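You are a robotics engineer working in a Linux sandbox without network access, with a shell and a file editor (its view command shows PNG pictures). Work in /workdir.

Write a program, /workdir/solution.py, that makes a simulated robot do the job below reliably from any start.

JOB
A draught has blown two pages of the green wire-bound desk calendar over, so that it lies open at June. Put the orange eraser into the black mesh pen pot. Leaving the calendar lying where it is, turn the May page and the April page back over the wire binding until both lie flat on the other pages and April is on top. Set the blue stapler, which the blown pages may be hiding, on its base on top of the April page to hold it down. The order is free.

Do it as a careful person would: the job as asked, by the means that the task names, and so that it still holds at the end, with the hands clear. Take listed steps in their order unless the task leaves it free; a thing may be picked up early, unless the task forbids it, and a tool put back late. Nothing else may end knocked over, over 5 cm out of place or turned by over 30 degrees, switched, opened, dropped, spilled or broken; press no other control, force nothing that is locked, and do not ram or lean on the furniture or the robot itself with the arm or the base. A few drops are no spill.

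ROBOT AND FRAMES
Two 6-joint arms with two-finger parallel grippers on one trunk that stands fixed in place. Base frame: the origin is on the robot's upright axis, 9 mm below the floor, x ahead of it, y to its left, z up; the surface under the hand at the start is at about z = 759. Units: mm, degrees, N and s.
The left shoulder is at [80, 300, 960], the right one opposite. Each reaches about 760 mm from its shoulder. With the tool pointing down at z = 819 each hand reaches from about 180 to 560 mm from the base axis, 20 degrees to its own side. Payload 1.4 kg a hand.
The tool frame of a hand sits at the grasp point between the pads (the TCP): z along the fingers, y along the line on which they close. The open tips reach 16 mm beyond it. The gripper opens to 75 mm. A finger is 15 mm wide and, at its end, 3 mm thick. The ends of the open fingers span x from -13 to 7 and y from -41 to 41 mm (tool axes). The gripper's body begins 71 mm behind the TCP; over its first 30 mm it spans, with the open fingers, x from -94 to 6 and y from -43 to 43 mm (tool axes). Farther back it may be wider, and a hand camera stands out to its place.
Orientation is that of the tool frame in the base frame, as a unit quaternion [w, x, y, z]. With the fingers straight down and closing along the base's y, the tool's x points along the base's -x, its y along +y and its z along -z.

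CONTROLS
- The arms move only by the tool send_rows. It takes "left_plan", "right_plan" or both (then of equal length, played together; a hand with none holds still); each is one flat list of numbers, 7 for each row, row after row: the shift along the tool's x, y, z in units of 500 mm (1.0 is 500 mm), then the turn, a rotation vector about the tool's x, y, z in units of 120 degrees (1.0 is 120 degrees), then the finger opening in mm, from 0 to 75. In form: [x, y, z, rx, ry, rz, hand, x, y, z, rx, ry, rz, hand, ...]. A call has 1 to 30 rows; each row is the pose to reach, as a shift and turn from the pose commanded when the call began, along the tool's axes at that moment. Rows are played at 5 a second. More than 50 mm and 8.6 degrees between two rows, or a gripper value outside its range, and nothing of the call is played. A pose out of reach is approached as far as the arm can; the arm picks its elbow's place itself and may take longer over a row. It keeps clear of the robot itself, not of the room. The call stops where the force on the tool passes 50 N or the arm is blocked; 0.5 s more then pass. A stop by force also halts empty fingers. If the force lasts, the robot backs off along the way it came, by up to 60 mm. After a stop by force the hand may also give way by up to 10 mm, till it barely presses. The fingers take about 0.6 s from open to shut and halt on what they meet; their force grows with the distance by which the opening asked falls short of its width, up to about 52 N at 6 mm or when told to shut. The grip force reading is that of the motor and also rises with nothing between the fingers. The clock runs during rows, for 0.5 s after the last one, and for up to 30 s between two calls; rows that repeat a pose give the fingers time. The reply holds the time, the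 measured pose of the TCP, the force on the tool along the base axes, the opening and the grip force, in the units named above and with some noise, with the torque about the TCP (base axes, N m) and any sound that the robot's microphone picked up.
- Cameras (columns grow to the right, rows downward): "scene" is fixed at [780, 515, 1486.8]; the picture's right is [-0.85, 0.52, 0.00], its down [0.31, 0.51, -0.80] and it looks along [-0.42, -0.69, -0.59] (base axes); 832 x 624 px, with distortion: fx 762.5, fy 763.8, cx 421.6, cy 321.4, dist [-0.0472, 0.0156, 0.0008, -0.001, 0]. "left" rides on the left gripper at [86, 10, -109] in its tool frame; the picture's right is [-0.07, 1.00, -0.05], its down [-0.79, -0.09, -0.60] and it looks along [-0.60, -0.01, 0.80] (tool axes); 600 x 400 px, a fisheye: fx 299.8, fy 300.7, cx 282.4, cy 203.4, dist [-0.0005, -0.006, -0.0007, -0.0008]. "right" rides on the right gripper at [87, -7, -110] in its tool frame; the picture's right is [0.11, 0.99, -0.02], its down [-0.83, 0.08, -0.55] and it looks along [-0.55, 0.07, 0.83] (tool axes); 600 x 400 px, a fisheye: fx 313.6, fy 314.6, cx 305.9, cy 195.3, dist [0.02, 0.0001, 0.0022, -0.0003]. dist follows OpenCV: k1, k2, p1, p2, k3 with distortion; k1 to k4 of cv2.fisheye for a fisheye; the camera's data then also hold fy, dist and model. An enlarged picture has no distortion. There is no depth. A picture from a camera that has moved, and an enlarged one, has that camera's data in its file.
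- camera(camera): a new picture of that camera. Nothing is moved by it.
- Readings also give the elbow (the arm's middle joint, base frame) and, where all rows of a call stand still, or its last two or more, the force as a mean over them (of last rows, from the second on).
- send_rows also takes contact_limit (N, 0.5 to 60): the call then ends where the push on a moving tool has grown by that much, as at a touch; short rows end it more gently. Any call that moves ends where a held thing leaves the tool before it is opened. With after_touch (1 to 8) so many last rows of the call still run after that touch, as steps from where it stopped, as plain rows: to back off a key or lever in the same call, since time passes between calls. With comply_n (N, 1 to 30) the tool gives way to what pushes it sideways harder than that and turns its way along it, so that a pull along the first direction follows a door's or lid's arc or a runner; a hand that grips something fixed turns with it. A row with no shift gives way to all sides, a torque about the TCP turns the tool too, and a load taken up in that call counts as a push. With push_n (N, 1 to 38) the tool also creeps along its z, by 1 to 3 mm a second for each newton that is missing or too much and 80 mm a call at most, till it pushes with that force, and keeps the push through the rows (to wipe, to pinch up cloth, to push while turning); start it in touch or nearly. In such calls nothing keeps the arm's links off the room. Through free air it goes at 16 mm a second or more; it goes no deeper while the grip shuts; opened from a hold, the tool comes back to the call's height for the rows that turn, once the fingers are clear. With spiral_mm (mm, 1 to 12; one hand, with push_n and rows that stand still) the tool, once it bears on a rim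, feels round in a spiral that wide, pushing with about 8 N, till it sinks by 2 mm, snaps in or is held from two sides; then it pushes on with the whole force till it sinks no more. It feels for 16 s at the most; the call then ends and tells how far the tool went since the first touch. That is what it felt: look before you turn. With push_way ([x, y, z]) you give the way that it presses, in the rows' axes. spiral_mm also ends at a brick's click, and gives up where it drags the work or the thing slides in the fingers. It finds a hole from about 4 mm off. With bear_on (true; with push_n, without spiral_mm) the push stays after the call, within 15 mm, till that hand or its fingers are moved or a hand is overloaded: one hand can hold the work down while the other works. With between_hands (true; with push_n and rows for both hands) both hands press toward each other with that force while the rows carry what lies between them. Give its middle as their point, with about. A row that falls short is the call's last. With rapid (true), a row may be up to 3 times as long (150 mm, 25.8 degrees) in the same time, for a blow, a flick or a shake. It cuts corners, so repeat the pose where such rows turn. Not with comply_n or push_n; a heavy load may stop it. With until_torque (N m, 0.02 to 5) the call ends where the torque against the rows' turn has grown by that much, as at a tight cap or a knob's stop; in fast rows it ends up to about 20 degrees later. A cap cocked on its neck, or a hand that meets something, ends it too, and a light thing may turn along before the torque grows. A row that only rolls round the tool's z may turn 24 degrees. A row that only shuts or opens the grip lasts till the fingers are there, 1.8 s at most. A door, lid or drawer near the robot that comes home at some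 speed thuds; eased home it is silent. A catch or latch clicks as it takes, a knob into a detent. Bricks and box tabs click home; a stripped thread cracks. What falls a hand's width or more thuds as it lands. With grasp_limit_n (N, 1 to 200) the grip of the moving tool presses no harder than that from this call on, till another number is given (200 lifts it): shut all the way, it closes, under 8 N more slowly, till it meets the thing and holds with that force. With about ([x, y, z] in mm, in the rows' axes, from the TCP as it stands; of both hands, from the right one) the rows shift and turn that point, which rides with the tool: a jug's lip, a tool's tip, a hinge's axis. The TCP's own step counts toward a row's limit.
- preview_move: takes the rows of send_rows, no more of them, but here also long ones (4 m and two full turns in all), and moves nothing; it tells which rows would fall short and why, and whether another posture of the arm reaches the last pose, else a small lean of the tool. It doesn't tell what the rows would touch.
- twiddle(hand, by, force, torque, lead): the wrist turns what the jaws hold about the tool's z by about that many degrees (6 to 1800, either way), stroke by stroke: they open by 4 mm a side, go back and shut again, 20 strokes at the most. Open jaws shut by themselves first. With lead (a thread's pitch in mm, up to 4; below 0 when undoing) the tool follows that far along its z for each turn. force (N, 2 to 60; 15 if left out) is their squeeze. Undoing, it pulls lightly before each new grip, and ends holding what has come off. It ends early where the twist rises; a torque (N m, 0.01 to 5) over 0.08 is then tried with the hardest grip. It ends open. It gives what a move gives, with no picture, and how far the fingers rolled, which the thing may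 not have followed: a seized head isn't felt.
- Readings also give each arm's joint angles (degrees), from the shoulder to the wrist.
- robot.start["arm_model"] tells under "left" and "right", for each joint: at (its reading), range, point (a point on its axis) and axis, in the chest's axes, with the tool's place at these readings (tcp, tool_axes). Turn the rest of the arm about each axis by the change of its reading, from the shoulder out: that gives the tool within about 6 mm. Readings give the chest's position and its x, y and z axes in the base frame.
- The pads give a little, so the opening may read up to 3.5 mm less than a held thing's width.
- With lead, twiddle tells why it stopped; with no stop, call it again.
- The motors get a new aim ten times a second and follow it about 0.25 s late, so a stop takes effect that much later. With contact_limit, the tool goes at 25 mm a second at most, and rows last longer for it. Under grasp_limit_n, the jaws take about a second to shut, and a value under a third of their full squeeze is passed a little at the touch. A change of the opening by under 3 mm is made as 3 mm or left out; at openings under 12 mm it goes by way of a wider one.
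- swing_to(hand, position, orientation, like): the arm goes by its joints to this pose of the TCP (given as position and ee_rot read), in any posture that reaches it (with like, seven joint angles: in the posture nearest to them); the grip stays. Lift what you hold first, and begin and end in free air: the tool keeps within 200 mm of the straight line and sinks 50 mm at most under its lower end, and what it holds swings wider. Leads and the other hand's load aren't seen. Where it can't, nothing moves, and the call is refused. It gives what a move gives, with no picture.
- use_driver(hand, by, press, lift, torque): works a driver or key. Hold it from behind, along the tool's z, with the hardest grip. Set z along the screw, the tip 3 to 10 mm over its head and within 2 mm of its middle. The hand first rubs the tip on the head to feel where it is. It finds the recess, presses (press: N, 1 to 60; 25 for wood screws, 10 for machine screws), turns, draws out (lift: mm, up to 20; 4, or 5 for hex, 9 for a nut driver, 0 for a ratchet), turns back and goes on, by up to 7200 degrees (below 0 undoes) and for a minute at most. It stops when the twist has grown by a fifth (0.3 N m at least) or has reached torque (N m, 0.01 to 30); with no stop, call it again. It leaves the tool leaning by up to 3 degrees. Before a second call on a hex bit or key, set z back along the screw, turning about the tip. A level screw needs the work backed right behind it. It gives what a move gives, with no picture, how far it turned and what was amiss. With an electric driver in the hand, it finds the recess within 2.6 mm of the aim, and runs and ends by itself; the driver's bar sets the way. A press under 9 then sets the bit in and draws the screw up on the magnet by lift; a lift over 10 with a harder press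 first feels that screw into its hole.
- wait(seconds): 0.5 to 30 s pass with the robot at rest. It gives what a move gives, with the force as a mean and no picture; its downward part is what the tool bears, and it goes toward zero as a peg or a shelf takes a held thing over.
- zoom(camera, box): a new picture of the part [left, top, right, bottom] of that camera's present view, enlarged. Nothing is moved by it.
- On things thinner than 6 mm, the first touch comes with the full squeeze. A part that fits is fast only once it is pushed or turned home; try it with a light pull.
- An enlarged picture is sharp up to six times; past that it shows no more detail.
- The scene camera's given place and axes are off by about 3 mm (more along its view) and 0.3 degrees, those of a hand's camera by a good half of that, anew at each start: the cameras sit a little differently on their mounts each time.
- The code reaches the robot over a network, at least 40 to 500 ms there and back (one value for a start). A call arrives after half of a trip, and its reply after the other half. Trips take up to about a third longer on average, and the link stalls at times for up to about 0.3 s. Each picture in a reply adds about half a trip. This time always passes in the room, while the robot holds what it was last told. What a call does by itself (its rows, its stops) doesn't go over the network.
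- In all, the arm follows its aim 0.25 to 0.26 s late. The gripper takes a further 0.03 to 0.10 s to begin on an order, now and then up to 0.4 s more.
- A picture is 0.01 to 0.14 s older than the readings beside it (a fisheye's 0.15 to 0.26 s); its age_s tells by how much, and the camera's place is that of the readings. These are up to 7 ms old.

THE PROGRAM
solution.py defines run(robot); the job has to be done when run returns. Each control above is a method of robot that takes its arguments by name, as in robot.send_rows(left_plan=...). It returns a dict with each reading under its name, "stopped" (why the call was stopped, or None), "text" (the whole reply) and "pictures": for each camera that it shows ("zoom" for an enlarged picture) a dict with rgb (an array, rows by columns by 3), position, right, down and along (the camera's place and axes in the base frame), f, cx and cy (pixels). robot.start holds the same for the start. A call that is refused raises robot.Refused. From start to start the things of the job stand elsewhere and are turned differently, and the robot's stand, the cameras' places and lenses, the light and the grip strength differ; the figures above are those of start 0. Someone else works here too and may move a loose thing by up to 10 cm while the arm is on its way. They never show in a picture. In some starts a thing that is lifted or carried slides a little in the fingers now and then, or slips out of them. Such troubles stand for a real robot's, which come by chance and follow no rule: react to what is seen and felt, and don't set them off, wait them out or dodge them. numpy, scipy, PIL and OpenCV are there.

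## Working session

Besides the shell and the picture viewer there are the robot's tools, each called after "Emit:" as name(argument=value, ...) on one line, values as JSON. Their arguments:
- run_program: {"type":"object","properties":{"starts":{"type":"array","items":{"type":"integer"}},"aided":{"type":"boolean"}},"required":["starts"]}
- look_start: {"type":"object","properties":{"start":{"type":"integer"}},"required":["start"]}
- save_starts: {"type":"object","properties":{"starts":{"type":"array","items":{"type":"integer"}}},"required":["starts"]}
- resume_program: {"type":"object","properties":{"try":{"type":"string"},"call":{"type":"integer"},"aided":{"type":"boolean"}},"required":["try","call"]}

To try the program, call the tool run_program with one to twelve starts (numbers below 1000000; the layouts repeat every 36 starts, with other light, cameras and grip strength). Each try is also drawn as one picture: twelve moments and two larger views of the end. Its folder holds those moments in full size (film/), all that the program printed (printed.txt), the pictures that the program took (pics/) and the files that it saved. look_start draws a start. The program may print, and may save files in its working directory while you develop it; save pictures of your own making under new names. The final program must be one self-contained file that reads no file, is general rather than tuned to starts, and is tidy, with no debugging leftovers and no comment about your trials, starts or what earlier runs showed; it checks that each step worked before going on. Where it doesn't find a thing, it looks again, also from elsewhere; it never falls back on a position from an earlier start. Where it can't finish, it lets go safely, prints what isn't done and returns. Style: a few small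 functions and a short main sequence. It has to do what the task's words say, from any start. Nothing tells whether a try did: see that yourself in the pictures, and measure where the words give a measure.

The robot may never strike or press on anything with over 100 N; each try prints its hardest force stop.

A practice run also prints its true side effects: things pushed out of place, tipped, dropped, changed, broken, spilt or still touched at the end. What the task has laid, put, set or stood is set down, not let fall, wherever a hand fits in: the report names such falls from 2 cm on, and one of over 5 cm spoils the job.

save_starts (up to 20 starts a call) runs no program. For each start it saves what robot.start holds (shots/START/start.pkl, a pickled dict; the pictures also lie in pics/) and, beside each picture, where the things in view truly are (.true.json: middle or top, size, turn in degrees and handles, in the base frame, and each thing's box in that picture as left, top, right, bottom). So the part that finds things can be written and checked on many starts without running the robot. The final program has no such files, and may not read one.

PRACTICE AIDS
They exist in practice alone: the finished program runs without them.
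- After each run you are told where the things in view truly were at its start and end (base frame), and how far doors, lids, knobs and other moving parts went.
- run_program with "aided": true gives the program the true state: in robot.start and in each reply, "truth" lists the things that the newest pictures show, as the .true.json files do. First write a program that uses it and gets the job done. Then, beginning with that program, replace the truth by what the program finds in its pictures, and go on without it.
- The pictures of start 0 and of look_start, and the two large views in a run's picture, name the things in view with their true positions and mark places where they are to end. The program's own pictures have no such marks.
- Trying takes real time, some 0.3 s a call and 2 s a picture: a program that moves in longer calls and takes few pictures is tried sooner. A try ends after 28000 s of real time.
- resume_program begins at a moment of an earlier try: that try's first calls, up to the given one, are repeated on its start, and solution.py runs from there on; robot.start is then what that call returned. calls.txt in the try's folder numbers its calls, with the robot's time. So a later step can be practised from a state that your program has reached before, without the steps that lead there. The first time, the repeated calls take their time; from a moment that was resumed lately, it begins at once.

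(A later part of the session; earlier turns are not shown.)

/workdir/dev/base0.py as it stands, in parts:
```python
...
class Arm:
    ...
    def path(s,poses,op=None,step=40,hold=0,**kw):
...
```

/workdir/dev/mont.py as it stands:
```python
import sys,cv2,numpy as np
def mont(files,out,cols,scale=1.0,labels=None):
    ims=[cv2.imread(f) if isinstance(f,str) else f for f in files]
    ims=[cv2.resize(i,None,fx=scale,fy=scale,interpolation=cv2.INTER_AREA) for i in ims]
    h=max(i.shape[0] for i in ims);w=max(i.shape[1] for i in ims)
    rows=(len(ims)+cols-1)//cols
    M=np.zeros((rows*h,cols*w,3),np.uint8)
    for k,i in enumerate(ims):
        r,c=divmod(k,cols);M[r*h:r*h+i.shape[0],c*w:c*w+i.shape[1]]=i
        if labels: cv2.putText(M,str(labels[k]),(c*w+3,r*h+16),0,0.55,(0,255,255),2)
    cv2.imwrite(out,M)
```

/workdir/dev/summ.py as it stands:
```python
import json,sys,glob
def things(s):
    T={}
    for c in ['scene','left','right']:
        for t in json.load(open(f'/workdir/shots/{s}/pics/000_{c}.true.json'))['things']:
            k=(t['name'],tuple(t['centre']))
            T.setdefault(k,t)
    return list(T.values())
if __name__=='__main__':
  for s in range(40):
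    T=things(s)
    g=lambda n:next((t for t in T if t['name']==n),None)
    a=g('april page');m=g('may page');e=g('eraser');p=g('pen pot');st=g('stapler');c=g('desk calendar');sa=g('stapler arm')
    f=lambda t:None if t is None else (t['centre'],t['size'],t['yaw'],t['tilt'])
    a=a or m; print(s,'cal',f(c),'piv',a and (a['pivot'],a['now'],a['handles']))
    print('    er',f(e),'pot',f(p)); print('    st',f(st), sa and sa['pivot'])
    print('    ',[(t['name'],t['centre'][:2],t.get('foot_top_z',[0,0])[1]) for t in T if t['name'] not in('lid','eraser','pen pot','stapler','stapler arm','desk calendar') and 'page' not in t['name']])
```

Emit:
run_program(starts=[14], aided=true)

```text
start 14: the program ran to its end; ended at 24 s after 16 calls; force stops 0; side effects: none; picture: runs/004_start14/film.png
truly, at the start (base frame, mm): eraser middle [476.0, -61.0, 769.0], turned -5.0 degrees; pen pot middle [423.0, -207.0, 802.0], turned -95.0 degrees; april page middle [374.0, 18.0, 795.0], turned to 148.0 degrees (shut 0.0, open 335.0); may page middle [375.0, 18.0, 796.0], turned to 148.0 degrees (shut 0.0, open 335.0); stapler middle [340.0, 33.0, 769.0], turned -99.0 degrees; desk calendar middle [515.0, 6.0, 758.0], turned 85.0 degrees; hole punch lever middle [568.0, -441.0, 807.0], turned to -0.0 degrees (shut 0.0, open 16.0); hole punch middle [577.0, -446.0, 771.0], turned -119.0 degrees; stapler arm middle [340.0, 32.0, 793.0], turned to -0.0 degrees (shut 0.0, open 9.0); june page middle [501.0, 7.0, 763.0], turned to 0.2 degrees (shut 0.0, open 335.0); july page middle [501.0, 7.0, 763.0], turned to 0.2 degrees (shut 0.0, open 335.0); august page middle [501.0, 7.0, 762.0], turned to 0.1 degrees (shut 0.0, open 335.0); september page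 middle [501.0, 7.0, 762.0], turned to 0.1 degrees (shut 0.0, open 335.0); october page middle [501.0, 7.0, 762.0], turned to 0.1 degrees (shut 0.0, open 335.0); november page middle [501.0, 7.0, 761.0], turned to 0.0 degrees (shut 0.0, open 335.0); december page middle [501.0, 7.0, 761.0], turned to -0.0 degrees (shut 0.0, open 335.0)
truly, at the end (base frame, mm): eraser middle [476.0, -61.0, 769.0], turned -5.0 degrees; pen pot middle [423.0, -207.0, 802.0], turned -95.0 degrees; april page middle [374.0, 18.0, 795.0], turned to 148.0 degrees (shut 0.0, open 335.0); may page middle [375.0, 18.0, 796.0], turned to 148.0 degrees (shut 0.0, open 335.0); stapler middle [340.0, 33.0, 769.0], turned -99.0 degrees; desk calendar middle [515.0, 6.0, 758.0], turned 85.0 degrees; stapler arm middle [340.0, 32.0, 793.0], turned to -0.0 degrees (shut 0.0, open 9.0); june page middle [501.0, 7.0, 763.0], turned to 0.2 degrees (shut 0.0, open 335.0); july page middle [501.0, 7.0, 763.0], turned to 0.2 degrees (shut 0.0, open 335.0); august page middle [501.0, 7.0, 762.0], turned to 0.1 degrees (shut 0.0, open 335.0); september page middle [501.0, 7.0, 762.0], turned to 0.1 degrees (shut 0.0, open 335.0); october page middle [501.0, 7.0, 762.0], turned to 0.1 degrees (shut 0.0, open 335.0); november page middle [501.0, 7.0, 761.0], turned to 0.0 degrees (shut 0.0, open 335.0); december page middle [501.0, 7.0, 761.0], turned to -0.0 degrees (shut 0.0, open 335.0); january page middle [501.0, 7.0, 756.0], turned to 360.0 degrees (shut 0.0, open 335.0); february page middle [501.0, 7.0, 755.0], turned to 360.0 degrees (shut 0.0, open 335.0)
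truly, parts that move: april page turns from 0 (shut) to 335 (open) degrees: 148 at the start, 148 to 148 on the way, 148 at the end; may page turns from 0 (shut) to 335 (open) degrees: 148 at the start, 148 to 148 on the way, 148 at the end; hole punch lever turns from 0 (shut) to 16 (open) degrees: -0 at the start, -0 to -0 on the way, -0 at the end; stapler arm turns from 0 (shut) to 9 (open) degrees: -0 at the start, -0 to -0 on the way, -0 at the end; june page turns from 0 (shut) to 335 (open) degrees: 0.2 at the start, 0.2 to 0.2 on the way, 0.2 at the end; july page turns from 0 (shut) to 335 (open) degrees: 0.2 at the start, 0.2 to 0.2 on the way, 0.2 at the end; august page turns from 0 (shut) to 335 (open) degrees: 0.1 at the start, 0.1 to 0.1 on the way, 0.1 at the end; september page turns from 0 (shut) to 335 (open) degrees: 0.1 at the start, 0.1 to 0.1 on the way, 0.1 at the end
right t 1.1 goal [ 396.1 -299.7  966.2] err [-1.7 -0.7 -5.6] rerr [-0.2  1.1  0.2] F [0.9, 1.1, -2.1] op 74.9 
   > right hand out of reach, approached as far as the arm can: row 6 (row 6: joint 4 at its end (1 is at the shoulder); short by 14.0 mm and 0.0 degrees)
right t 3.2 goal [ 373.  -47. 1000.] err [  2.7 -48.7  -2.6] rerr [ 0.8 -1.1 -0.1] F [-4.5, -2.7, -3.1] op 74.9 
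   > right hand out of reach, approached as far as the arm can: row 3 (row 3: joint 4 at its end (1 is at the shoulder); short by 12.0 mm and 0.0 degrees)
right t 4.7 goal [473. -57. 900.] err [-35.8 -12.8  31.2] rerr [ 0.1 -0.3 -0.3] F [-8.5, -4.3, -3.5] op 74.9 
   > right hand out of reach, approached as far as the arm can: row 2 (row 2: joint 4 at its end (1 is at the shoulder); short by 2.0 mm and 4.0 degrees)
right t 6.0 goal [437.2 -69.8 931.2] err [ 3.7 -3.6  0. ] rerr [  1.3  -0.8 -69.8] F [6.6, 4.2, 2.2] op 21.6 
   > right hand out of reach, approached as far as the arm can: row 3 (row 3: joint 4 at its end (1 is at the shoulder); short by 2.0 mm and 4.0 degrees)
right t 7.5 goal [440.9 -73.4 931.2] err [-2.2 -0.8 -1.4] rerr [  1.1  -0.6 -61.9] F [-2.4, -2.1, -0.5] op 21.6 
right t 11.1 goal [380.   0. 950.] err [-0.5  0.2 -5.4] rerr [-0.1  0.7  0.6] F [4.1, 6.7, 0.7] op 74.5 
right t 15.1 goal [380.   0. 950.] err [-1.6  1.1  1.2] rerr [-0.6 -0.5  0.5] F [4.1, 5.5, 1.0] op 74.5 
grip 22.3 0.1 None
   > right hand out of reach, approached as far as the arm can: row 14 (row 14: joint 4 at its end (1 is at the shoulder); short by 11.0 mm and 9.0 degrees)
right t 20.7 goal [ 420. -100.  880.] err [-6.7  7.3 10.2] rerr [ 2.  -4.7 -8.2] F [-3.6, -1.9, -0.6] op 22.3 
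   > right hand out of reach, approached as far as the arm can: row 1 (row 1: joint 4 at its end (1 is at the shoulder); short by 2.0 mm and 4.0 degrees)
right t 22.3 goal [ 420. -100.  880.] err [-7.1  7.1  9.1] rerr [ 30.7 -11.5  73.9] F [-9.6, -5.5, -1.3] op 22.3
```

```bash
cd /workdir/dev; python3 -c "
from mont import *
import glob
f=sorted(glob.glob('../runs/004_start14/pics/*.png'));f=[x for x in f if '000_' not in x]
g=lambda x:(255*(cv2.imread(x)/255.)**0.55).astype('uint8')
mont([g(x) for x in f],'m1.png',3,0.75,[x[-14:] for x in f])
"
```

```text
(no output)
```

View /workdir/dev/m1.png

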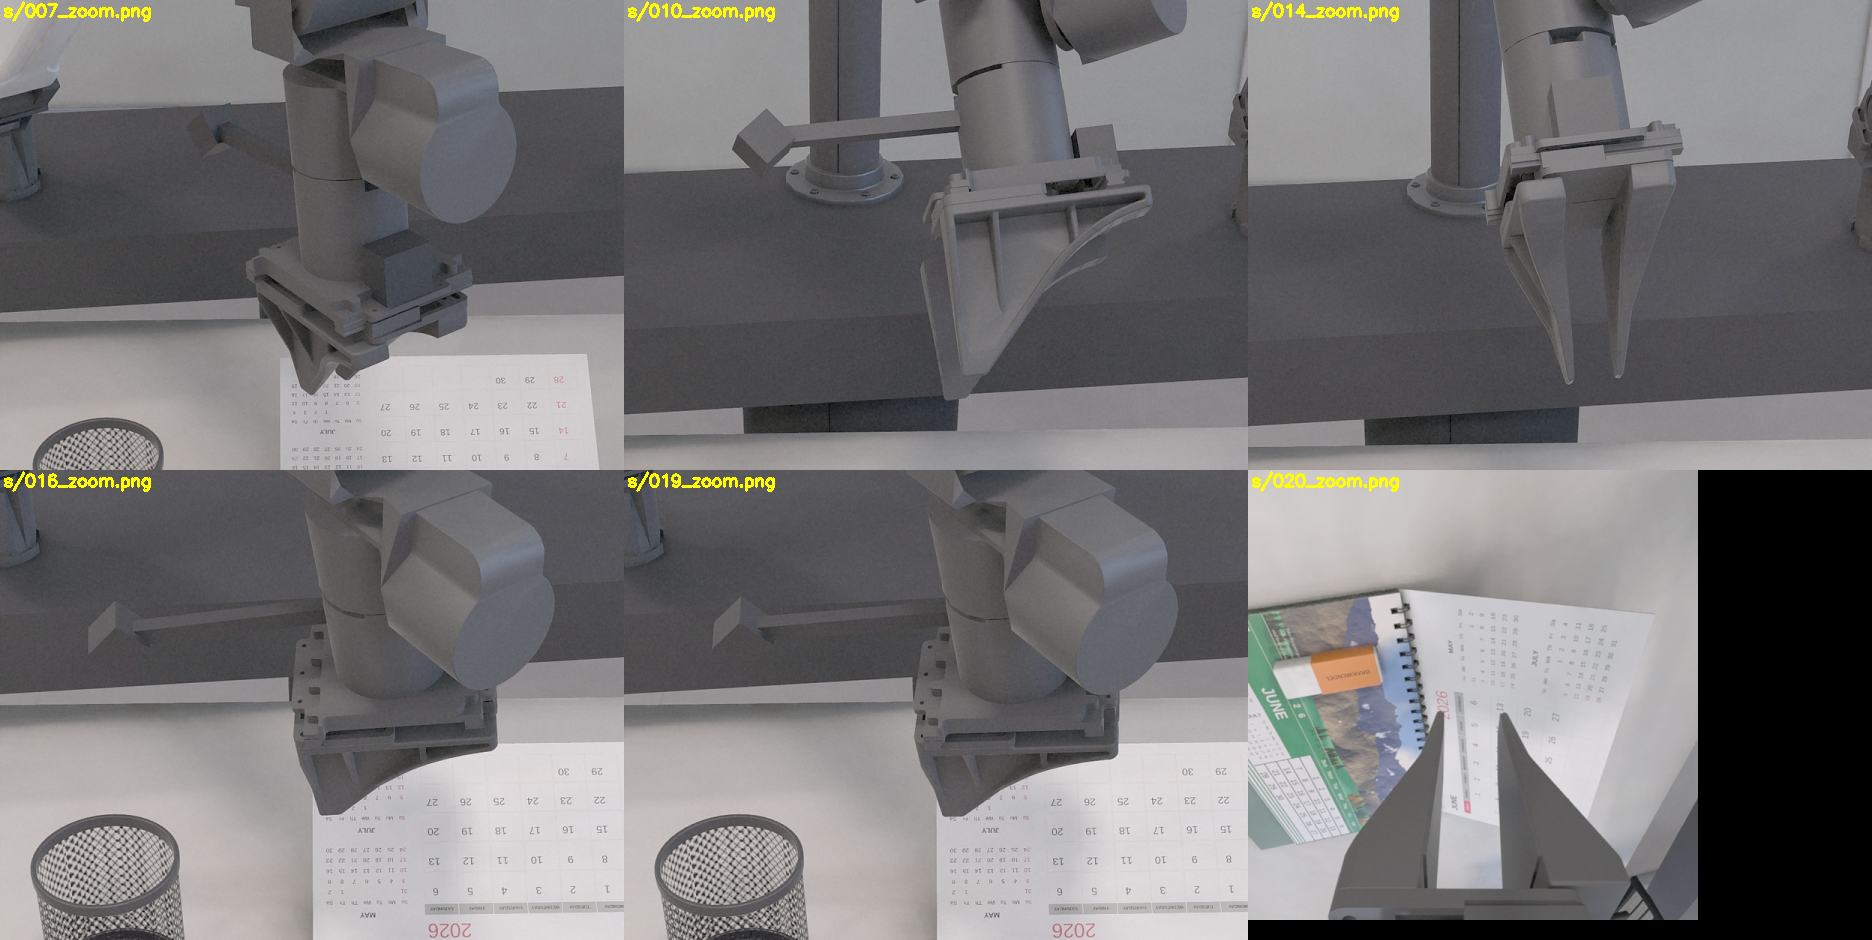

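```bash
cd /workdir; cat > dev/base1.py <<'E'
import numpy as np, cv2, pickle
from scipy.spatial.transform import Rotation as Rot
np.set_printoptions(precision=1,suppress=True)
UP=np.array([0,0,1.])
def turn(axis,deg): return cv2.Rodrigues(np.asarray(axis,float)*np.radians(deg))[0]
def pose(p=(0,0,0),R=np.eye(3)):
    T=np.eye(4);T[:3,:3]=R;T[:3,3]=p;return T
def rotvec(R): return Rot.from_matrix(R).as_rotvec(degrees=True)
def tool(p,yaw,lean,roll=0):
    return pose(p,turn(UP,yaw)@turn([0,1,0],-lean)@np.diag([-1.,1,-1])@turn(UP,roll))
def moved(T,d): return pose(T[:3,3]+d,T[:3,:3])
LOG=[]
def log(*a):
    with open('log.txt','a') as f: print(*a,file=f)
class Arm:
    def __init__(s,robot,h):
        s.robot=robot;s.h=h;m=robot.start['arm_model'][h];s.J=J=[0,1,3,4,5,6]
        c=np.array(robot.start['chest position'])
        s.q0=np.array(m['at'])[J];s.rng=np.array(m['range'])[J];s.pts=np.array(m['point'])[J]+c;s.ax=np.array(m['axis'])[J];s.ax/=np.linalg.norm(s.ax,axis=1)[:,None]
        s.take(robot.start);s.T0=s.T.copy();s.aim=s.T.copy();s.open=75
    def take(s,r):
        s.r=r;s.T=pose(r[s.h+'_position'],Rot.from_quat(r[s.h+'_ee_rot'],scalar_first=True).as_matrix());s.q=np.array(r[s.h+'_joint angles'])[s.J]
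    def fk(s,q):
        M=np.eye(4);P=[];A=[]
        for p,a,d in zip(s.pts,s.ax,q-s.q0):
            P.append(M[:3,:3]@p+M[:3,3]);A.append(M[:3,:3]@a)
            R=turn(a,d);M=M@pose(p-R@p,R)
        return M@s.T0,np.array(P),np.array(A)
    def ik(s,T):
        q=s.q0.copy()
        for i in range(40):
            M,P,A=s.fk(q);e=np.r_[T[:3,3]-M[:3,3],np.radians(rotvec(T[:3,:3]@M[:3,:3].T))*200]
            if np.linalg.norm(e)<.3: return q
            Jm=np.c_[np.cross(A,M[:3,3]-P),A*200].T
            d=np.degrees(np.linalg.solve(Jm.T@Jm+25*np.eye(6),Jm.T@e));q=q+d*min(1,20/abs(d).max())
        return None
    def margin(s,T):
        q=s.ik(T)
        return -99 if q is None else min((q-s.rng[:,0]).min(),(s.rng[:,1]-q).min(),(q[2]-25)/2)
    def play(s,rows,op=None,hold=0,**kw):
        if op is not None:s.open=op
        rows=rows+[rows[-1]]*hold;goal=rows[-1]
        while rows:
            ch,rows=rows[:30],rows[30:];plan=[]
            for T in ch:
                D=np.linalg.inv(s.aim)@T;plan+=[*(D[:3,3]/500),*(rotvec(D[:3,:3])/120),s.open]
            r=s.robot.send_rows(**{s.h+'_plan':[float(x) for x in plan]},**kw);s.take(r);s.aim=ch[-1];odd(r)
            if r['stopped'] or 'out of reach' in r['text']: s.aim=s.T.copy();break
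        log(s.h,'t',r['t'],'goal',goal[:3,3],'err',s.T[:3,3]-goal[:3,3],'rerr',rotvec(s.T[:3,:3]@goal[:3,:3].T),'fk',s.fk(s.q)[0][:3,3]-s.T[:3,3],'q',s.q.round(),'F',r[s.h+'_wrist_force'],'op',r[s.h+'_opening'],r[s.h+'_gripper_force'],r['stopped'] or '')
        return r
    def line(s,*Ts,step=20,**kw):
        rows=[];A=s.aim
        for T in Ts:
            rv=rotvec(A[:3,:3].T@T[:3,:3]);d=T[:3,3]-A[:3,3];n=max(1,int(np.ceil(max(np.linalg.norm(d)/step,np.linalg.norm(rv)/6))))
            rows+=[pose(A[:3,3]+d*k/n,A[:3,:3]@turn(rv,k/n)) for k in range(1,n+1)];A=T
        return s.play(rows,**kw)
    def swing(s,T,**kw):
        a,b=s.ik(s.aim),s.ik(T);log('margin',s.margin(T))
        n=int(max(np.linalg.norm(T[:3,3]-s.aim[:3,3])/30,np.linalg.norm(b-a)/6,np.linalg.norm(rotvec(T[:3,:3]@s.aim[:3,:3].T))/6))+1
        return s.play([s.fk(a+(b-a)*k/n)[0] for k in range(1,n+1)],**kw)
    def settle(s,T,tol=1.5):
        for i in range(4):
            e=T[:3,3]-s.T[:3,3]
            if np.linalg.norm(e)<tol:break
            s.line(moved(s.aim,e*.8))
        log('  settled',s.T[:3,3]-T[:3,3])
    def grip(s,op,**kw): return s.play([s.aim],op=op,**kw)
def proj(c,P):
    P=np.atleast_2d(P).astype(float);R=np.array([c['right'],c['down'],c['along']]);X=(P-c['position'])@R.T
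    K=np.array([[c['f'],0,c['cx']],[0,c.get('fy',c['f']),c['cy']],[0,0,1]])
    if c.get('model')=='fisheye': return cv2.fisheye.projectPoints(X[None],np.zeros(3),np.zeros(3),K,np.array(c['dist']))[0][0]
    return cv2.projectPoints(X,np.zeros(3),np.zeros(3),K,np.array(c.get('dist',np.zeros(5))))[0][:,0]
def zoom_at(robot,c,P,r):
    u=proj(c,P)[0];w=r*c['f']/np.linalg.norm(np.array(P)-c['position']);H,W=c['rgb'].shape[:2]
    b=[max(0,u[0]-w*4/3),max(0,u[1]-w),min(W,u[0]+w*4/3),min(H,u[1]+w)]
    return robot.zoom(camera='scene',box=[int(x) for x in b])
def tr(r,n):
    t=r['truth']; t=t['things'] if isinstance(t,dict) else t
    return next((x for x in t if x['name']==n),None)
def odd(r):
    for l in r['text'].split('\n'):
        if not l.startswith(('t:','left_','right_','chest')) and 'joints allow' not in l: log('   >',l)
E
cat dev/base1.py > solution.py; cat >> solution.py <<'E'
def run(robot):
    sc=robot.start['pictures']['scene']
    A=Arm(robot,'right')
    ap=tr(robot.start,'may page');piv=np.array(ap['pivot']);yaw=tr(robot.start,'desk calendar')['yaw']-90
    C=pose(piv,turn(UP,yaw));W=lambda *p:C[:3,:3]@p+piv
    er=tr(robot.start,'eraser');pot=tr(robot.start,'pen pot')
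    zoom_at(robot,sc,W(30,0,20),150)
    e=np.array(er['centre'])
    A.swing(tool(A.T[:3,3]+[0,0,80],0,15))
    A.swing(tool(W(-40,-40,170),25,20));robot.camera(camera='right')
    G=tool(e+[0,0,10],yaw,15)
    A.swing(moved(G,[0,0,60]),op=50);robot.camera(camera='right')
    A.line(moved(G,[0,0,15]));A.settle(moved(G,[0,0,15]));robot.camera(camera='right')
    A.line(moved(A.aim,[0,0,-30]),step=4,contact_limit=5);robot.camera(camera='right');zoom_at(robot,sc,e,70)
    A.grip(0,grasp_limit_n=20);robot.camera(camera='right')
    A.line(moved(G,[0,0,130]));robot.camera(camera='right')
    top=np.r_[pot['centre'][:2],pot['foot_top_z'][1]]
    D=tool(top+[0,0,40],15,20)
    A.swing(D);A.settle(D);robot.camera(camera='right')
    A.line(moved(A.aim,[0,0,-30]));zoom_at(robot,sc,top,90)
    A.grip(32);A.line(moved(A.aim,[0,0,50]));robot.camera(camera='right')
    # pages
    th=ap['now']
    P=lambda a,r,y=-80:tool(W(r*np.cos(np.radians(a)),y,r*np.sin(np.radians(a))),yaw+30,50,-60)
    A.swing(moved(P(th+8,175),[0,0,80]),op=0);robot.camera(camera='right')
    A.line(P(th+10,175));A.settle(P(th+10,175));robot.camera(camera='right')
    A.line(P(th+7,150));zoom_at(robot,sc,W(-50,-50,60),150);robot.camera(camera='right')
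    A.line(*[P(a,140) for a in np.arange(th,115,-6)],step=12);r=zoom_at(robot,sc,W(-50,-50,60),150);log(tr(r,'may page'))
    A.line(*[P(a,125) for a in np.arange(112,70,-6)],step=12);r=zoom_at(robot,sc,W(0,-50,60),150);log(tr(r,'april page'))
    A.swing(tool(W(-70,-40,150),70,20),op=75);r=robot.camera(camera='right');zoom_at(robot,sc,W(0,0,20),150)
    st=tr(r,'stapler');s=np.array(st['centre']);sy=st['yaw']%180
    G=tool(s+[0,0,12],sy,20)
    A.swing(moved(G,[0,0,70]));A.settle(moved(G,[0,0,70]));robot.camera(camera='right')
    A.line(G);A.settle(G);robot.camera(camera='right')
    A.grip(0,grasp_limit_n=200)
    A.line(moved(G,[0,0,50]));robot.camera(camera='right')
    H=tool(W(68,0,0)*[1,1,0]+[0,0,G[2,3]+9],yaw+80,20)
    A.swing(moved(H,[0,0,40]));A.settle(moved(H,[0,0,20]));zoom_at(robot,sc,W(50,0,40),120)
    A.line(moved(A.aim,[0,0,-40]),step=4,contact_limit=5);robot.camera(camera='right')
    A.grip(70);A.line(moved(A.aim,[0,0,80]));robot.camera(camera='right')
    A.swing(tool([380,-200,960],10,20));zoom_at(robot,sc,W(50,0,40),120)
E
```

```text
(no output)
```

Emit:
run_program(starts=[3], aided=true)

```text
start 3: the program ran to its end; ended at 88 s after 72 calls; force stops 0; side effects: calendar was pushed out of place; picture: runs/005_start3/film.png
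truly, at the start (base frame, mm): eraser middle [458.0, -34.0, 768.0], turned -3.0 degrees; pen pot middle [410.0, -182.0, 802.0], turned -93.0 degrees; april page middle [355.0, 41.0, 798.0], turned to 144.2 degrees (shut 0.0, open 335.0); may page middle [356.0, 41.0, 798.0], turned to 144.2 degrees (shut 0.0, open 335.0); stapler middle [320.0, 38.0, 768.0], turned -104.0 degrees; desk calendar middle [494.0, 34.0, 757.0], turned 87.0 degrees; hole punch lever middle [459.0, -411.0, 806.0], turned to -0.0 degrees (shut 0.0, open 16.0); hole punch middle [467.0, -415.0, 770.0], turned -117.0 degrees; stapler arm middle [320.0, 37.0, 792.0], turned to -0.0 degrees (shut 0.0, open 9.0); june page middle [480.0, 35.0, 761.0], turned to 0.2 degrees (shut 0.0, open 335.0); july page middle [480.0, 35.0, 761.0], turned to 0.2 degrees (shut 0.0, open 335.0); august page middle [480.0, 35.0, 761.0], turned to 0.1 degrees (shut 0.0, open 335.0); september page middle [480.0, 35.0, 760.0], turned to 0.1 degrees (shut 0.0, open 335.0); october page middle [480.0, 35.0, 760.0], turned to 0.1 degrees (shut 0.0, open 335.0); november page middle [480.0, 35.0, 760.0], turned to 0.0 degrees (shut 0.0, open 335.0); december page middle [480.0, 35.0, 759.0], turned to -0.0 degrees (shut 0.0, open 335.0)
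truly, at the end (base frame, mm): eraser middle [423.0, -168.0, 788.0], turned 77.0 degrees; pen pot middle [411.0, -185.0, 802.0], turned -92.0 degrees; april page middle [437.0, 60.0, 755.0], turned to 183.3 degrees (shut 0.0, open 335.0); may page middle [437.0, 60.0, 755.0], turned to 183.3 degrees (shut 0.0, open 335.0); stapler middle [288.0, 46.0, 768.0], turned -110.0 degrees; desk calendar middle [570.0, -11.0, 757.0], turned 62.0 degrees; hole punch lever middle [459.0, -411.0, 806.0], turned to -0.0 degrees (shut 0.0, open 16.0); stapler arm middle [287.0, 45.0, 792.0], turned to -0.0 degrees (shut 0.0, open 9.0); hole punch middle [467.0, -415.0, 770.0], turned -117.0 degrees; june page middle [558.0, -5.0, 762.0], turned to 0.3 degrees (shut 0.0, open 335.0); july page middle [558.0, -5.0, 761.0], turned to 0.2 degrees (shut 0.0, open 335.0); august page middle [558.0, -5.0, 761.0], turned to 0.2 degrees (shut 0.0, open 335.0); september page middle [558.0, -5.0, 761.0], turned to 0.1 degrees (shut 0.0, open 335.0); october page middle [558.0, -5.0, 760.0], turned to 0.1 degrees (shut 0.0, open 335.0); november page middle [558.0, -5.0, 760.0], turned to 0.0 degrees (shut 0.0, open 335.0); december page middle [558.0, -5.0, 759.0], turned to -0.0 degrees (shut 0.0, open 335.0)
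truly, parts that move: april page turns from 0 (shut) to 335 (open) degrees: 144.2 at the start, 110.8 to 183.3 on the way, 183.3 at the end; may page turns from 0 (shut) to 335 (open) degrees: 144.2 at the start, 110.8 to 183.3 on the way, 183.3 at the end; hole punch lever turns from 0 (shut) to 16 (open) degrees: -0 at the start, -0 to -0 on the way, -0 at the end; stapler arm turns from 0 (shut) to 9 (open) degrees: -0 at the start, -0 to 0.8 on the way, -0 at the end; june page turns from 0 (shut) to 335 (open) degrees: 0.2 at the start, 0.2 to 0.3 on the way, 0.3 at the end; july page turns from 0 (shut) to 335 (open) degrees: 0.2 at the start, 0.1 to 0.2 on the way, 0.2 at the end; august page turns from 0 (shut) to 335 (open) degrees: 0.1 at the start, 0.1 to 0.2 on the way, 0.2 at the end; september page turns from 0 (shut) to 335 (open) degrees: 0.1 at the start, 0.1 to 0.1 on the way, 0.1 at the end
```

```bash
cd /workdir; cat > dev/show.py <<'E'
import sys,glob;sys.path.insert(0,'/workdir/dev')
from mont import *
run=glob.glob(f'/workdir/runs/{sys.argv[1]}*')[0]
f=sorted(glob.glob(run+'/pics/*.png'));f=[x for x in f if '/000_' not in x]
cols=int(sys.argv[2]) if len(sys.argv)>2 else 5
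if len(sys.argv)>3: f=eval('f['+sys.argv[3]+']') if ':' in sys.argv[3] else [f[int(i)] for i in sys.argv[3].split(',')]
W=int(sys.argv[4]) if len(sys.argv)>4 else 1900
def g(x):
    i=(255*(cv2.imread(x)/255.)**0.7).astype('uint8');k=min(W/cols/i.shape[1],W/cols*.75/i.shape[0]);return cv2.resize(i,None,fx=k,fy=k,interpolation=cv2.INTER_AREA)
mont([g(x) for x in f],'/workdir/dev/m1.png',cols,1,[x.split('/')[-1][:-4] for x in f])
E
python3 dev/show.py 005 6; sed 's/  */ /g' runs/005*/log.txt | cut -c1-220
```

```text
margin 29.671173345980094
right t 1.9 goal [ 393.4 -299.5 964.2] err [ 2.2 0.3 -1.5] rerr [-0.1 0.3 0.1] fk [-0.5 0.1 -0.5] q [ 0. 10. 97. 58. 90. 0.] F [3.6, -0.1, 1.1] op 75.0 0.0 
margin 28.58156216185938
right t 4.9 goal [368.9 0.1 928. ] err [-3. -0.7 -1.4] rerr [-0. 0.4 0.6] fk [ 0.2 -0.5 -0.4] q [45. 27. 83. 51. 96. 18.] F [-4.1, -4.7, -1.5] op 75.0 0.2 
margin 21.535787243190008
right t 7.3 goal [458. -34. 838.] err [-4.6 1.8 1.8] rerr [-0. 0.4 0.5] fk [-0.4 0.1 -0.2] q [34. 48. 69. 52. 99. 36.] F [-9.7, -5.5, -0.1] op 50.0 0.1 
right t 9.1 goal [458. -34. 793.] err [-1.8 4.1 6.3] rerr [ 0.4 -0.3 0.4] fk [ 0.2 -0.1 0.4] q [34. 50. 73. 44. 99. 36.] F [2.0, 1.1, 1.6] op 50.0 0.1 
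right t 10.1 goal [459.4 -37.3 788. ] err [-1.3 4.5 7.4] rerr [ 0.6 -0.3 0.1] fk [0.4 0.1 0.4] q [34. 51. 73. 43. 99. 36.] F [-0.6, -0.3, 1.6] op 50.0 0.1 
right t 11.2 goal [459.4 -38.2 786. ] err [0.1 4.5 7.8] rerr [ 0.6 -0.4 -0.2] fk [-0.1 0.6 0.1] q [34. 51. 73. 43. 99. 36.] F [-0.8, 0.2, 1.7] op 50.0 0.1 
right t 12.2 goal [458.2 -38.5 785.4] err [-0.2 3.6 5.5] rerr [ 0.4 -0.3 -0.2] fk [ 0.3 -0. 0. ] q [34. 51. 74. 42. 99. 36.] F [-0.8, 0.7, 0.8] op 50.0 0.0 
right t 13.1 goal [458.2 -37.8 787.1] err [-0.2 3. 3.9] rerr [ 0.5 -0.3 -0.1] fk [-0.1 -0.4 -0.1] q [34. 51. 74. 42. 99. 36.] F [-1.9, -1.0, 0.4] op 50.0 0.0 
 settled [ 0. -0.8 -2. ]
 > stopped in row 7 (right hand): the force on the tool changed by as much as was asked; the commanded pose now lies on the row's line, as far along as the tool got
right t 15.8 goal [458.2 -37.8 757.1] err [ 1.3 3.8 18.6] rerr [ 0.5 -0.4 -0.1] fk [-0.1 0.2 0.1] q [34. 53. 75. 40. 99. 36.] F [0.5, 0.4, -0.7] op 50.0 0.1 stopped in row 7 (right hand): the force on the tool changed by
right t 19.6 goal [459.5 -34. 775.7] err [-0.1 -0.1 0. ] rerr [0. 0. 0.] fk [0.2 0.1 0.1] q [34. 53. 75. 40. 99. 36.] F [1.0, 0.8, 0.1] op 22.0 15.8 
right t 22.1 goal [458. -34. 908.] err [-0.5 -1.3 -8.4] rerr [-0.4 0.9 0.1] fk [-0.3 0.3 -0.6] q [34. 47. 56. 66. 99. 36.] F [-1.2, -2.1, -1.8] op 22.0 16.3 
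margin 41.11901099257865
right t 25.9 goal [ 410. -182. 892.] err [ 0.3 -1.8 -3.6] rerr [-0.6 0.7 -0.4] fk [-0.5 -0. -0.3] q [ 19. 16. 107. 38. 92. 4.] F [4.1, 2.5, 1.3] op 22.0 16.6 
right t 26.9 goal [ 409.8 -180.6 894.9] err [-0.3 -2.4 -6. ] rerr [-0.7 0.6 -0.3] fk [-0.2 -0.2 -0.3] q [ 19. 16. 107. 38. 92. 4.] F [1.5, 0.9, -1.8] op 22.0 16.4 
right t 27.9 goal [ 410.2 -179.8 897.4] err [-1.7 -3.3 -7.5] rerr [-0.7 0.9 -0.2] fk [-0.4 0.2 -0.4] q [ 19. 16. 107. 38. 92. 4.] F [-1.1, 0.0, -2.5] op 22.0 16.2 
right t 28.8 goal [ 411.4 -178.9 899. ] err [-1.8 -3.6 -7. ] rerr [-0.7 0.8 -0.2] fk [0.2 0.1 0.1] q [ 19. 16. 106. 39. 92. 4.] F [-1.1, -0.8, -2.2] op 22.0 16.1 
 settled [-0.4 -0.5 0. ]
right t 30.5 goal [ 411.4 -178.9 869. ] err [ 0.6 -1.5 3. ] rerr [-0.2 -0.4 -0.1] fk [-0.3 0.1 -0. ] q [ 19. 17. 110. 33. 92. 4.] F [-0.1, -0.9, 1.6] op 22.0 16.4 
right t 32.0 goal [ 411.4 -178.9 869. ] err [ 0.4 -1.1 2.8] rerr [-0. -0.2 -0.1] fk [-0.1 -0.3 0.1] q [ 19. 17. 110. 33. 92. 4.] F [-0.1, -0.5, 0.8] op 32.0 0.0 
right t 33.4 goal [ 411.4 -178.9 919. ] err [-0.3 -1.4 -5.9] rerr [-0.4 0.8 -0.1] fk [-0.2 -0.2 -0.4] q [ 19. 15. 103. 43. 92. 4.] F [-0.3, -0.9, -2.2] op 32.0 0.1 
margin 36.24693617457095
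right t 37.5 goal [252.2 -33.8 919.6] err [ 1.9 0.4 -4.6] rerr [-0.2 0.4 -0.3] fk [ 0.3 0. -0.1] q [ 73. -5. 139. 7. 123. -26.] F [1.1, 1.9, -0.2] op 0.0 12.4 
right t 39.9 goal [249.5 -33.6 834.2] err [1.4 3.1 1.8] rerr [ 0.4 -0.1 -0. ] fk [ 0.5 -0.4 0. ] q [ 74. 10. 148. -17. 124. -25.] F [0.1, 0.1, 3.8] op 0.0 12.5 
right t 40.8 goal [248.3 -36.2 832.7] err [1. 1.3 0.2] rerr [0.1 0.1 0. ] fk [ 0.3 -0.3 -0.1] q [ 74. 10. 149. -18. 124. -25.] F [1.2, 3.1, 0.0] op 0.0 11.9 
right t 41.8 goal [248.5 -35.2 833.7] err [ 0.9 -0.2 -1. ] rerr [-0. 0.1 -0.1] fk [ 0.1 -0.2 0.1] q [ 74. 10. 149. -18. 124. -25.] F [0.3, 1.1, -0.5] op 0.0 12.6 
right t 42.8 goal [248.5 -33.8 834.9] err [ 0.1 -2. -2.5] rerr [-0.2 0.2 0.1] fk [0.3 0.3 0.4] q [ 74. 10. 149. -17. 124. -25.] F [0.8, -1.7, 0.0] op 0.0 12.4 
right t 43.8 goal [249.2 -32. 836.3] err [ 0.9 -2.7 -2.8] rerr [-0. 0.1 -0.1] fk [-0.3 0.2 0.2] q [ 74. 10. 148. -17. 124. -25.] F [0.0, -1.8, -1.4] op 0.0 12.5 
 settled [ 0.6 -1.1 -0.7]
right t 45.3 goal [275.5 -35. 830.3] err [-0.1 -1.3 0.7] rerr [ 0.1 -0.1 -0.4] fk [-0.2 0.1 -0. ] q [ 69. 12. 148. -21. 121. -30.] F [-1.5, -0.2, 2.2] op 0.0 12.2 
right t 48.9 goal [336.5 -38.2 879. ] err [-2.2 -1.4 -5.6] rerr [-0.3 0.2 -0.4] fk [-0.3 0. -0.1] q [ 57. 7. 140. -12. 113. -39.] F [-0.9, 0.3, -1.7] op 0.0 12.1 
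{'name': 'may page', 'centre': [356.0, 41.0, 798.0], 'handles': [[311.0, 131.0, 835.0]], 'moves': 'turns', 'axis': [-0.05, -1.0, 0.0], 'pivot': [411.0, 38.0, 758.0], 'now': 144.3, 'shut_open': [0.0, 335.0]}
right t 53.1 goal [437. -43.5 879.3] err [-2.3 -1.7 -0.1] rerr [ 0. 0.2 -0.3] fk [-0.3 0.1 -0.3] q [ 43. 18. 126. -12. 102. -49.] F [-3.5, -2.3, 0.7] op 0.0 11.9 
{'name': 'april page', 'centre': [355.0, 41.0, 798.0], 'handles': [[310.0, 131.0, 835.0]], 'moves': 'turns', 'axis': [-0.05, -1.0, 0.0], 'pivot': [411.0, 38.0, 758.0], 'now': 144.3, 'shut_open': [0.0, 335.0]}
margin 33.42874656659892
right t 56.9 goal [339. 1.6 908. ] err [ 2.3 -3.4 1.6] rerr [ 0. -0.9 -0.1] fk [ 0.2 -0.1 0. ] q [ 46. 23. 93. 45. 83. -23.] F [-3.2, -4.6, -1.9] op 74.8 0.0 
margin 34.99685086521164
right t 59.2 goal [320. 38. 850.] err [ 4.5 -1.5 6.6] rerr [ 0.4 -0.5 -0.6] fk [ 0.2 -0.1 0.1] q [ 51. 30. 95. 36. 82. -23.] F [1.4, 0.6, 3.5] op 74.8 0.1 
right t 60.1 goal [316.4 39.2 844.7] err [ 3.2 -1.8 6.2] rerr [ 0.5 -0.5 -0. ] fk [-0.1 -0.1 -0.3] q [ 52. 30. 96. 35. 82. -23.] F [0.6, 0.1, 1.6] op 74.8 0.1 
 settled [-0.4 -0.6 0.9]
right t 62.1 goal [320. 38. 780.] err [13.6 12.3 15.6] rerr [ 2.9 -3.5 -0.2] fk [ 0.1 -0. 0.1] q [ 52. 37. 100. 20. 83. -23.] F [0.2, -0.4, 4.5] op 74.8 0.8 
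right t 63.1 goal [309.1 28.2 767.5] err [29.8 21.8 20.1] rerr [ 4.5 -6.5 -0.5] fk [ 0.1 0.1 -0. ] q [ 52. 36. 104. 14. 84. -24.] F [3.7, 3.8, 3.8] op 75.0 1.2 
right t 64.0 goal [294. 18.6 761.4] err [37.9 28.1 24.5] rerr [ 6.4 -8. 0.1] fk [-0. 0.6 0.2] q [ 52. 34. 109. 8. 84. -24.] F [6.4, 3.1, 3.8] op 75.0 1.2 
right t 65.0 goal [284.5 11.6 756.7] err [42.5 32.7 27.9] rerr [ 7.5 -9. 0.3] fk [-0.6 -0.1 -0.3] q [ 52. 33. 113. 5. 84. -24.] F [5.8, 2.9, 4.4] op 75.0 1.2 
right t 66.0 goal [278.9 6.6 753. ] err [46.2 36.4 30.1] rerr [ 8.1 -9.9 0.3] fk [ 0.2 -0.1 -0.1] q [ 53. 32. 115. 2. 85. -24.] F [5.5, 3.1, 5.0] op 75.0 1.2 
 settled [5.1 5. 3.1]
right t 68.3 goal [278.9 6.6 753. ] err [56.3 40.2 46.9] rerr [ 8.3 -13.5 1.3] fk [ 0.1 -0.1 -0.1] q [ 53. 30. 114. 3. 87. -26.] F [3.1, -0.9, 12.3] op 33.5 55.9 
right t 70.0 goal [320. 38. 830.] err [ 1.4 3.4 -0.3] rerr [ 0.8 -1.5 1.1] fk [-0.2 -0.4 -0.4] q [ 52. 32. 98. 30. 82. -24.] F [-3.7, -4.5, -1.5] op 29.5 56.2 
margin 10.165164226257762
right t 73.6 goal [478.9 34.4 829. ] err [-2.1 5.5 5.4] rerr [1.2 0. 0.1] fk [ 0.3 -0. 0.5] q [ 38. 61. 46. 57. 76. -37.] F [-6.1, -4.7, 0.4] op 29.5 56.7 
right t 74.8 goal [480.6 30.1 808.7] err [-4. 10.9 21. ] rerr [2.4 0.3 0.2] fk [-0.4 -0.1 -0.2] q [ 38. 60. 48. 55. 75. -37.] F [3.9, 4.8, 7.1] op 29.5 56.5 
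right t 75.8 goal [482.4 24.8 792.1] err [-5.5 15.3 35.4] rerr [3.4 0.3 0.1] fk [-0.1 -0.1 -0.3] q [ 37. 59. 50. 53. 74. -37.] F [0.5, 2.8, 10.9] op 29.5 56.4 
right t 76.8 goal [484. 20.3 777.3] err [-6.7 19.9 47.7] rerr [ 4.7 0.5 -0.5] fk [ 0.2 -0.3 -0.3] q [ 37. 59. 53. 50. 74. -37.] F [-2.7, 1.2, 14.8] op 29.8 57.0 
right t 77.7 goal [485.3 15.7 764.5] err [-7.5 24.5 59. ] rerr [ 5.6 0.8 -0.9] fk [ 0.1 -0.1 -0. ] q [ 36. 58. 54. 49. 73. -36.] F [-4.8, 0.1, 17.3] op 29.8 57.7 
 settled [-1.1 5.8 14.5]
 > stopped in row 4 (right hand): the force on the tool changed by as much as was asked; the commanded pose now lies on the row's line, as far along as the tool got
right t 79.8 goal [485.3 15.7 724.5] err [-11.4 28.1 101. ] rerr [ 7. 2. -1.5] fk [-0. 0.5 0. ] q [ 37. 58. 54. 49. 71. -35.] F [1.4, 1.5, 0.9] op 29.5 56.1 stopped in row 4 (right hand): the force on the tool changed by
right t 81.4 goal [473.9 43.8 825.5] err [ 1.6 -1.2 -2.2] rerr [-0.5 -0.7 -0.1] fk [-0.6 -0.1 -0.7] q [ 37. 58. 55. 48. 72. -35.] F [2.2, 1.8, 0.5] op 69.5 0.1 
right t 83.0 goal [473.9 43.8 905.5] err [-0.3 1. -3.4] rerr [-0.7 -1.1 0.1] fk [-0.3 -0.1 -0.4] q [ 37. 57. 38. 65. 72. -35.] F [-2.7, -1.7, -1.7] op 69.5 0.0 
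margin 36.57119151085323
right t 87.8 goal [ 380. -200. 960.] err [ 1.5 1. -2.2] rerr [-1.1 -0.9 1.1] fk [ 0.2 -0.1 0. ] q [ 18. 5. 104. 50. 94. 6.] F [6.0, 2.5, 1.8] op 69.5 0.1 
```

View /workdir/dev/m1.png

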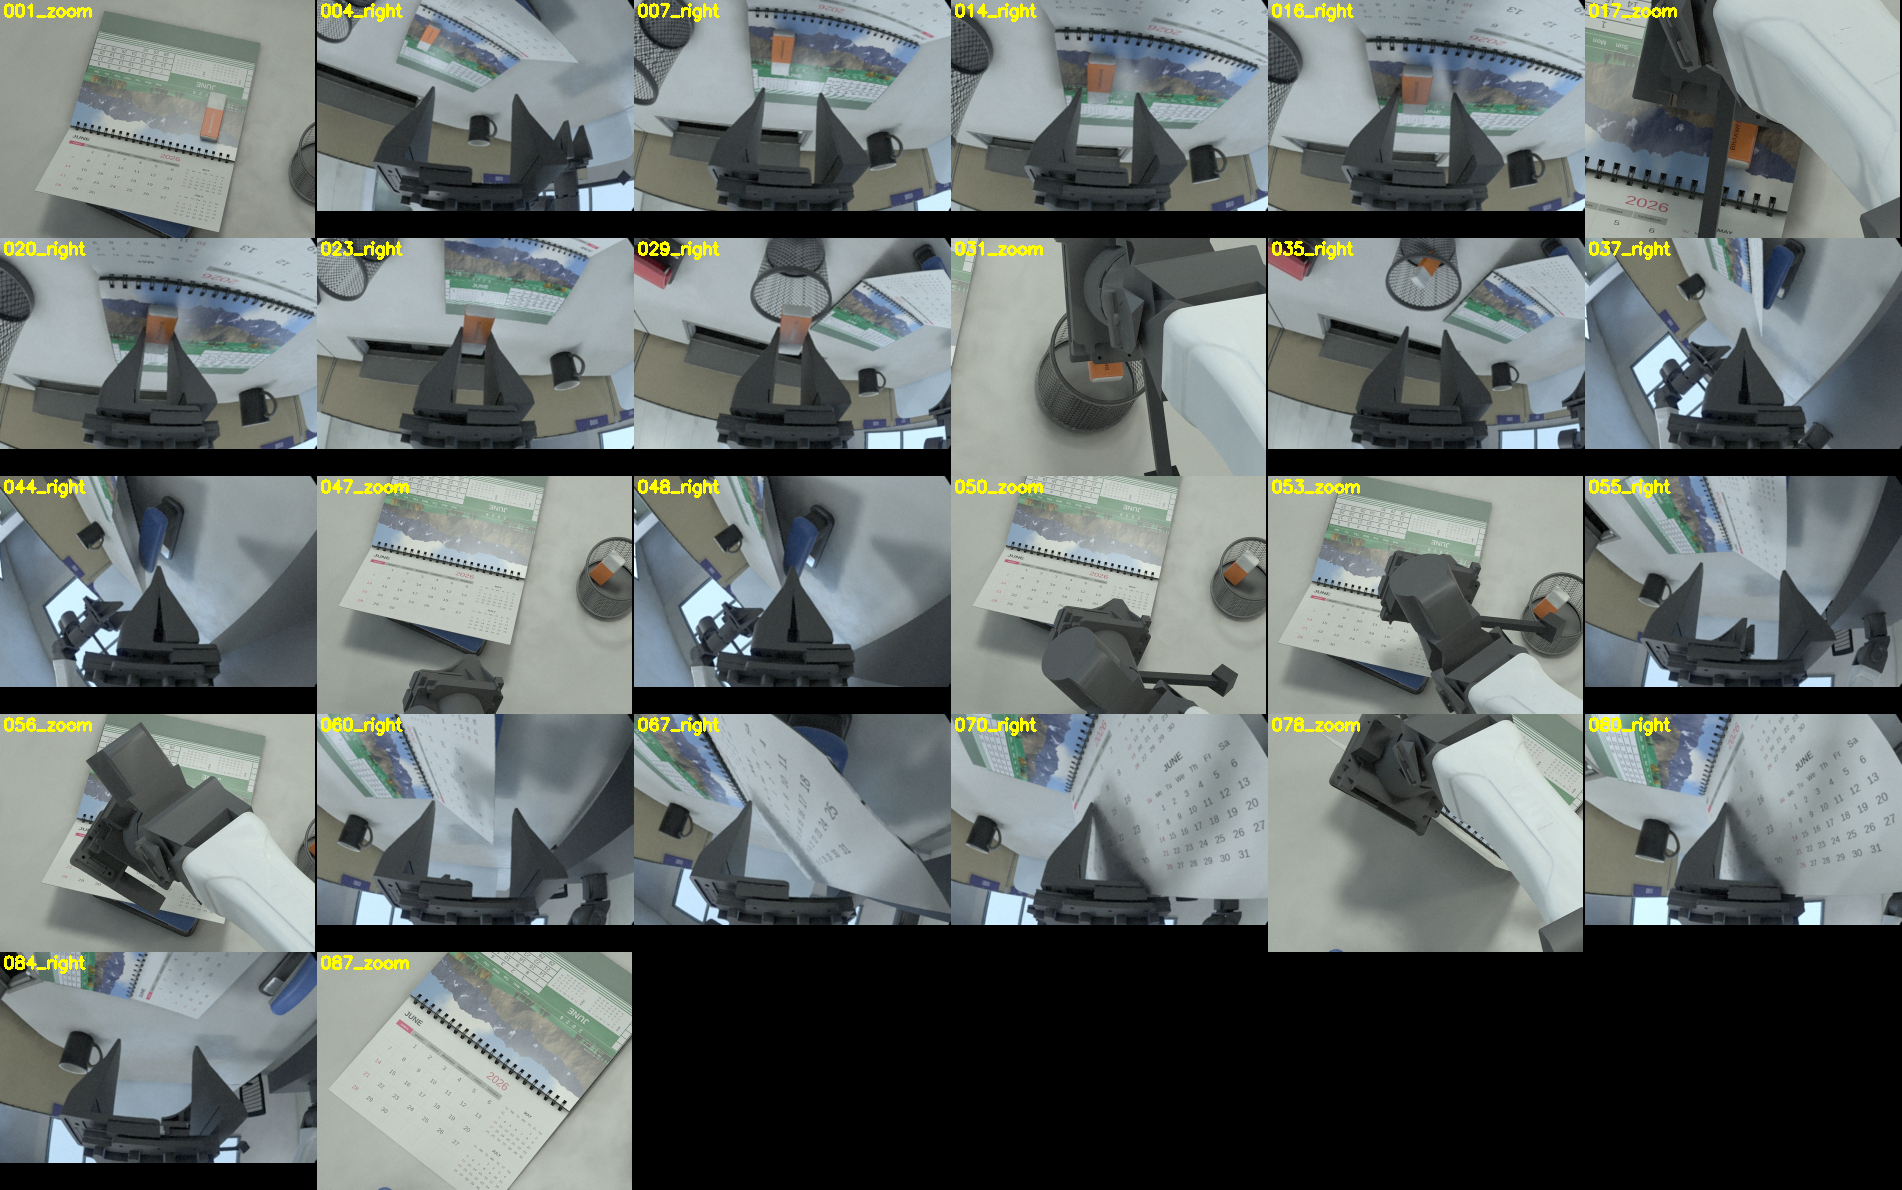

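```bash
cd /workdir/dev; cat > u.py <<'E'
import json,glob,sys
from base1 import *
from mont import mont
def load(f):
    c=json.load(open(f[:-4]+'.json'));c={k:(np.array(v) if isinstance(v,list) else v) for k,v in c.items()};c['rgb']=cv2.imread(f)[:,:,::-1].copy();return c
def rect(c,T,xr,yr,k):
    x,y=np.meshgrid(np.arange(xr[0],xr[1],1/k),np.arange(yr[0],yr[1],1/k),indexing='ij')
    P=np.c_[x.ravel(),y.ravel(),0*x.ravel()]@T[:3,:3].T+T[:3,3]
    u=proj(c,P).reshape(*x.shape,2).astype('f4');return cv2.remap(c['rgb'],u,None,cv2.INTER_LINEAR)
def grid(i,xr,yr,k,st=20):
    i=i[:,:,::-1].copy()
    for x in range(int(np.ceil(xr[0]/st))*st,xr[1],st): r=int((x-xr[0])*k);cv2.line(i,(0,r),(14,r),(0,0,255));cv2.putText(i,str(x),(15,r+4),0,.4,(0,0,255))
    for y in range(int(np.ceil(yr[0]/st))*st,yr[1],st): r=int((y-yr[0])*k);cv2.line(i,(r,0),(r,14),(0,0,255));cv2.putText(i,str(y),(r-10,25),0,.4,(0,0,255))
    return i
E
python3 - <<'E'
from u import *
import summ
out=[]
for s,f in [(3,'../runs/005_start3/pics/001_zoom.png'),(14,'../runs/003_start14/pics/001_zoom.png')]:
    T=summ.things(s);g=lambda n:next(t for t in T if t['name']==n)
    c=load(f);C=pose(np.array(g('june page')['pivot'])+[0,0,3.3],turn(UP,g('desk calendar')['yaw']-90))
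    a=rect(c,C,(0,190),(-135,135),3)
    B=pose(g('june page')['pivot'],C[:3,:3]@turn([0,1,0],180-g('may page')['now']))@pose([0,0,-1])
    b=rect(c,B,(-160,0),(-135,135),3)
    out.append(grid(np.vstack([b,a]),(-160,190),(-135,135),3))
mont(out,'m1.png',2)
# mean relative geometry
R={}
for s in range(40):
    T=summ.things(s);g=lambda n:next((t for t in T if t['name']==n),None)
    C=pose(np.array(g('june page')['pivot']),turn(UP,g('desk calendar')['yaw']-90));I=np.linalg.inv(C);L=lambda p:I[:3,:3]@p+I[:3,3]
    for n in ['june page','desk calendar','eraser','pen pot','stapler']:
        if g(n):R.setdefault(n,[]).append(L(g(n)['centre']))
    R.setdefault('jh',[]).append(L(g('june page')['handles'][0]));R.setdefault('desk',[]).append([g('pen pot')['foot_top_z'][0]-C[2,3],g('eraser')['foot_top_z'][0]-C[2,3],g('pen pot')['foot_top_z'][0]])
    m=g('may page');R.setdefault('mayh',[]).append(turn([0,1,0],m['now'])@L(m['handles'][0]));R.setdefault('mayc',[]).append(turn([0,1,0],m['now'])@L(m['centre']))
    st,sa=g('stapler'),g('stapler arm')
    if st and sa:
        k=150/st['size'][0];M=turn(UP,st['yaw']+180).T;o=np.r_[st['centre'][:2],st['foot_top_z'][0]]
        for n,v in [('c',sa['centre']),('h',sa['handles'][0]),('p',sa['pivot'])]:R.setdefault('st'+n,[]).append(k*M@(v-o))
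for k,v in R.items():print(k,np.mean(v,0),np.min(v,0),np.max(v,0))
E
```

```text
Traceback (most recent call last):
  File "<stdin>", line 16, in <module>
TypeError: 'NoneType' object is not subscriptable
```

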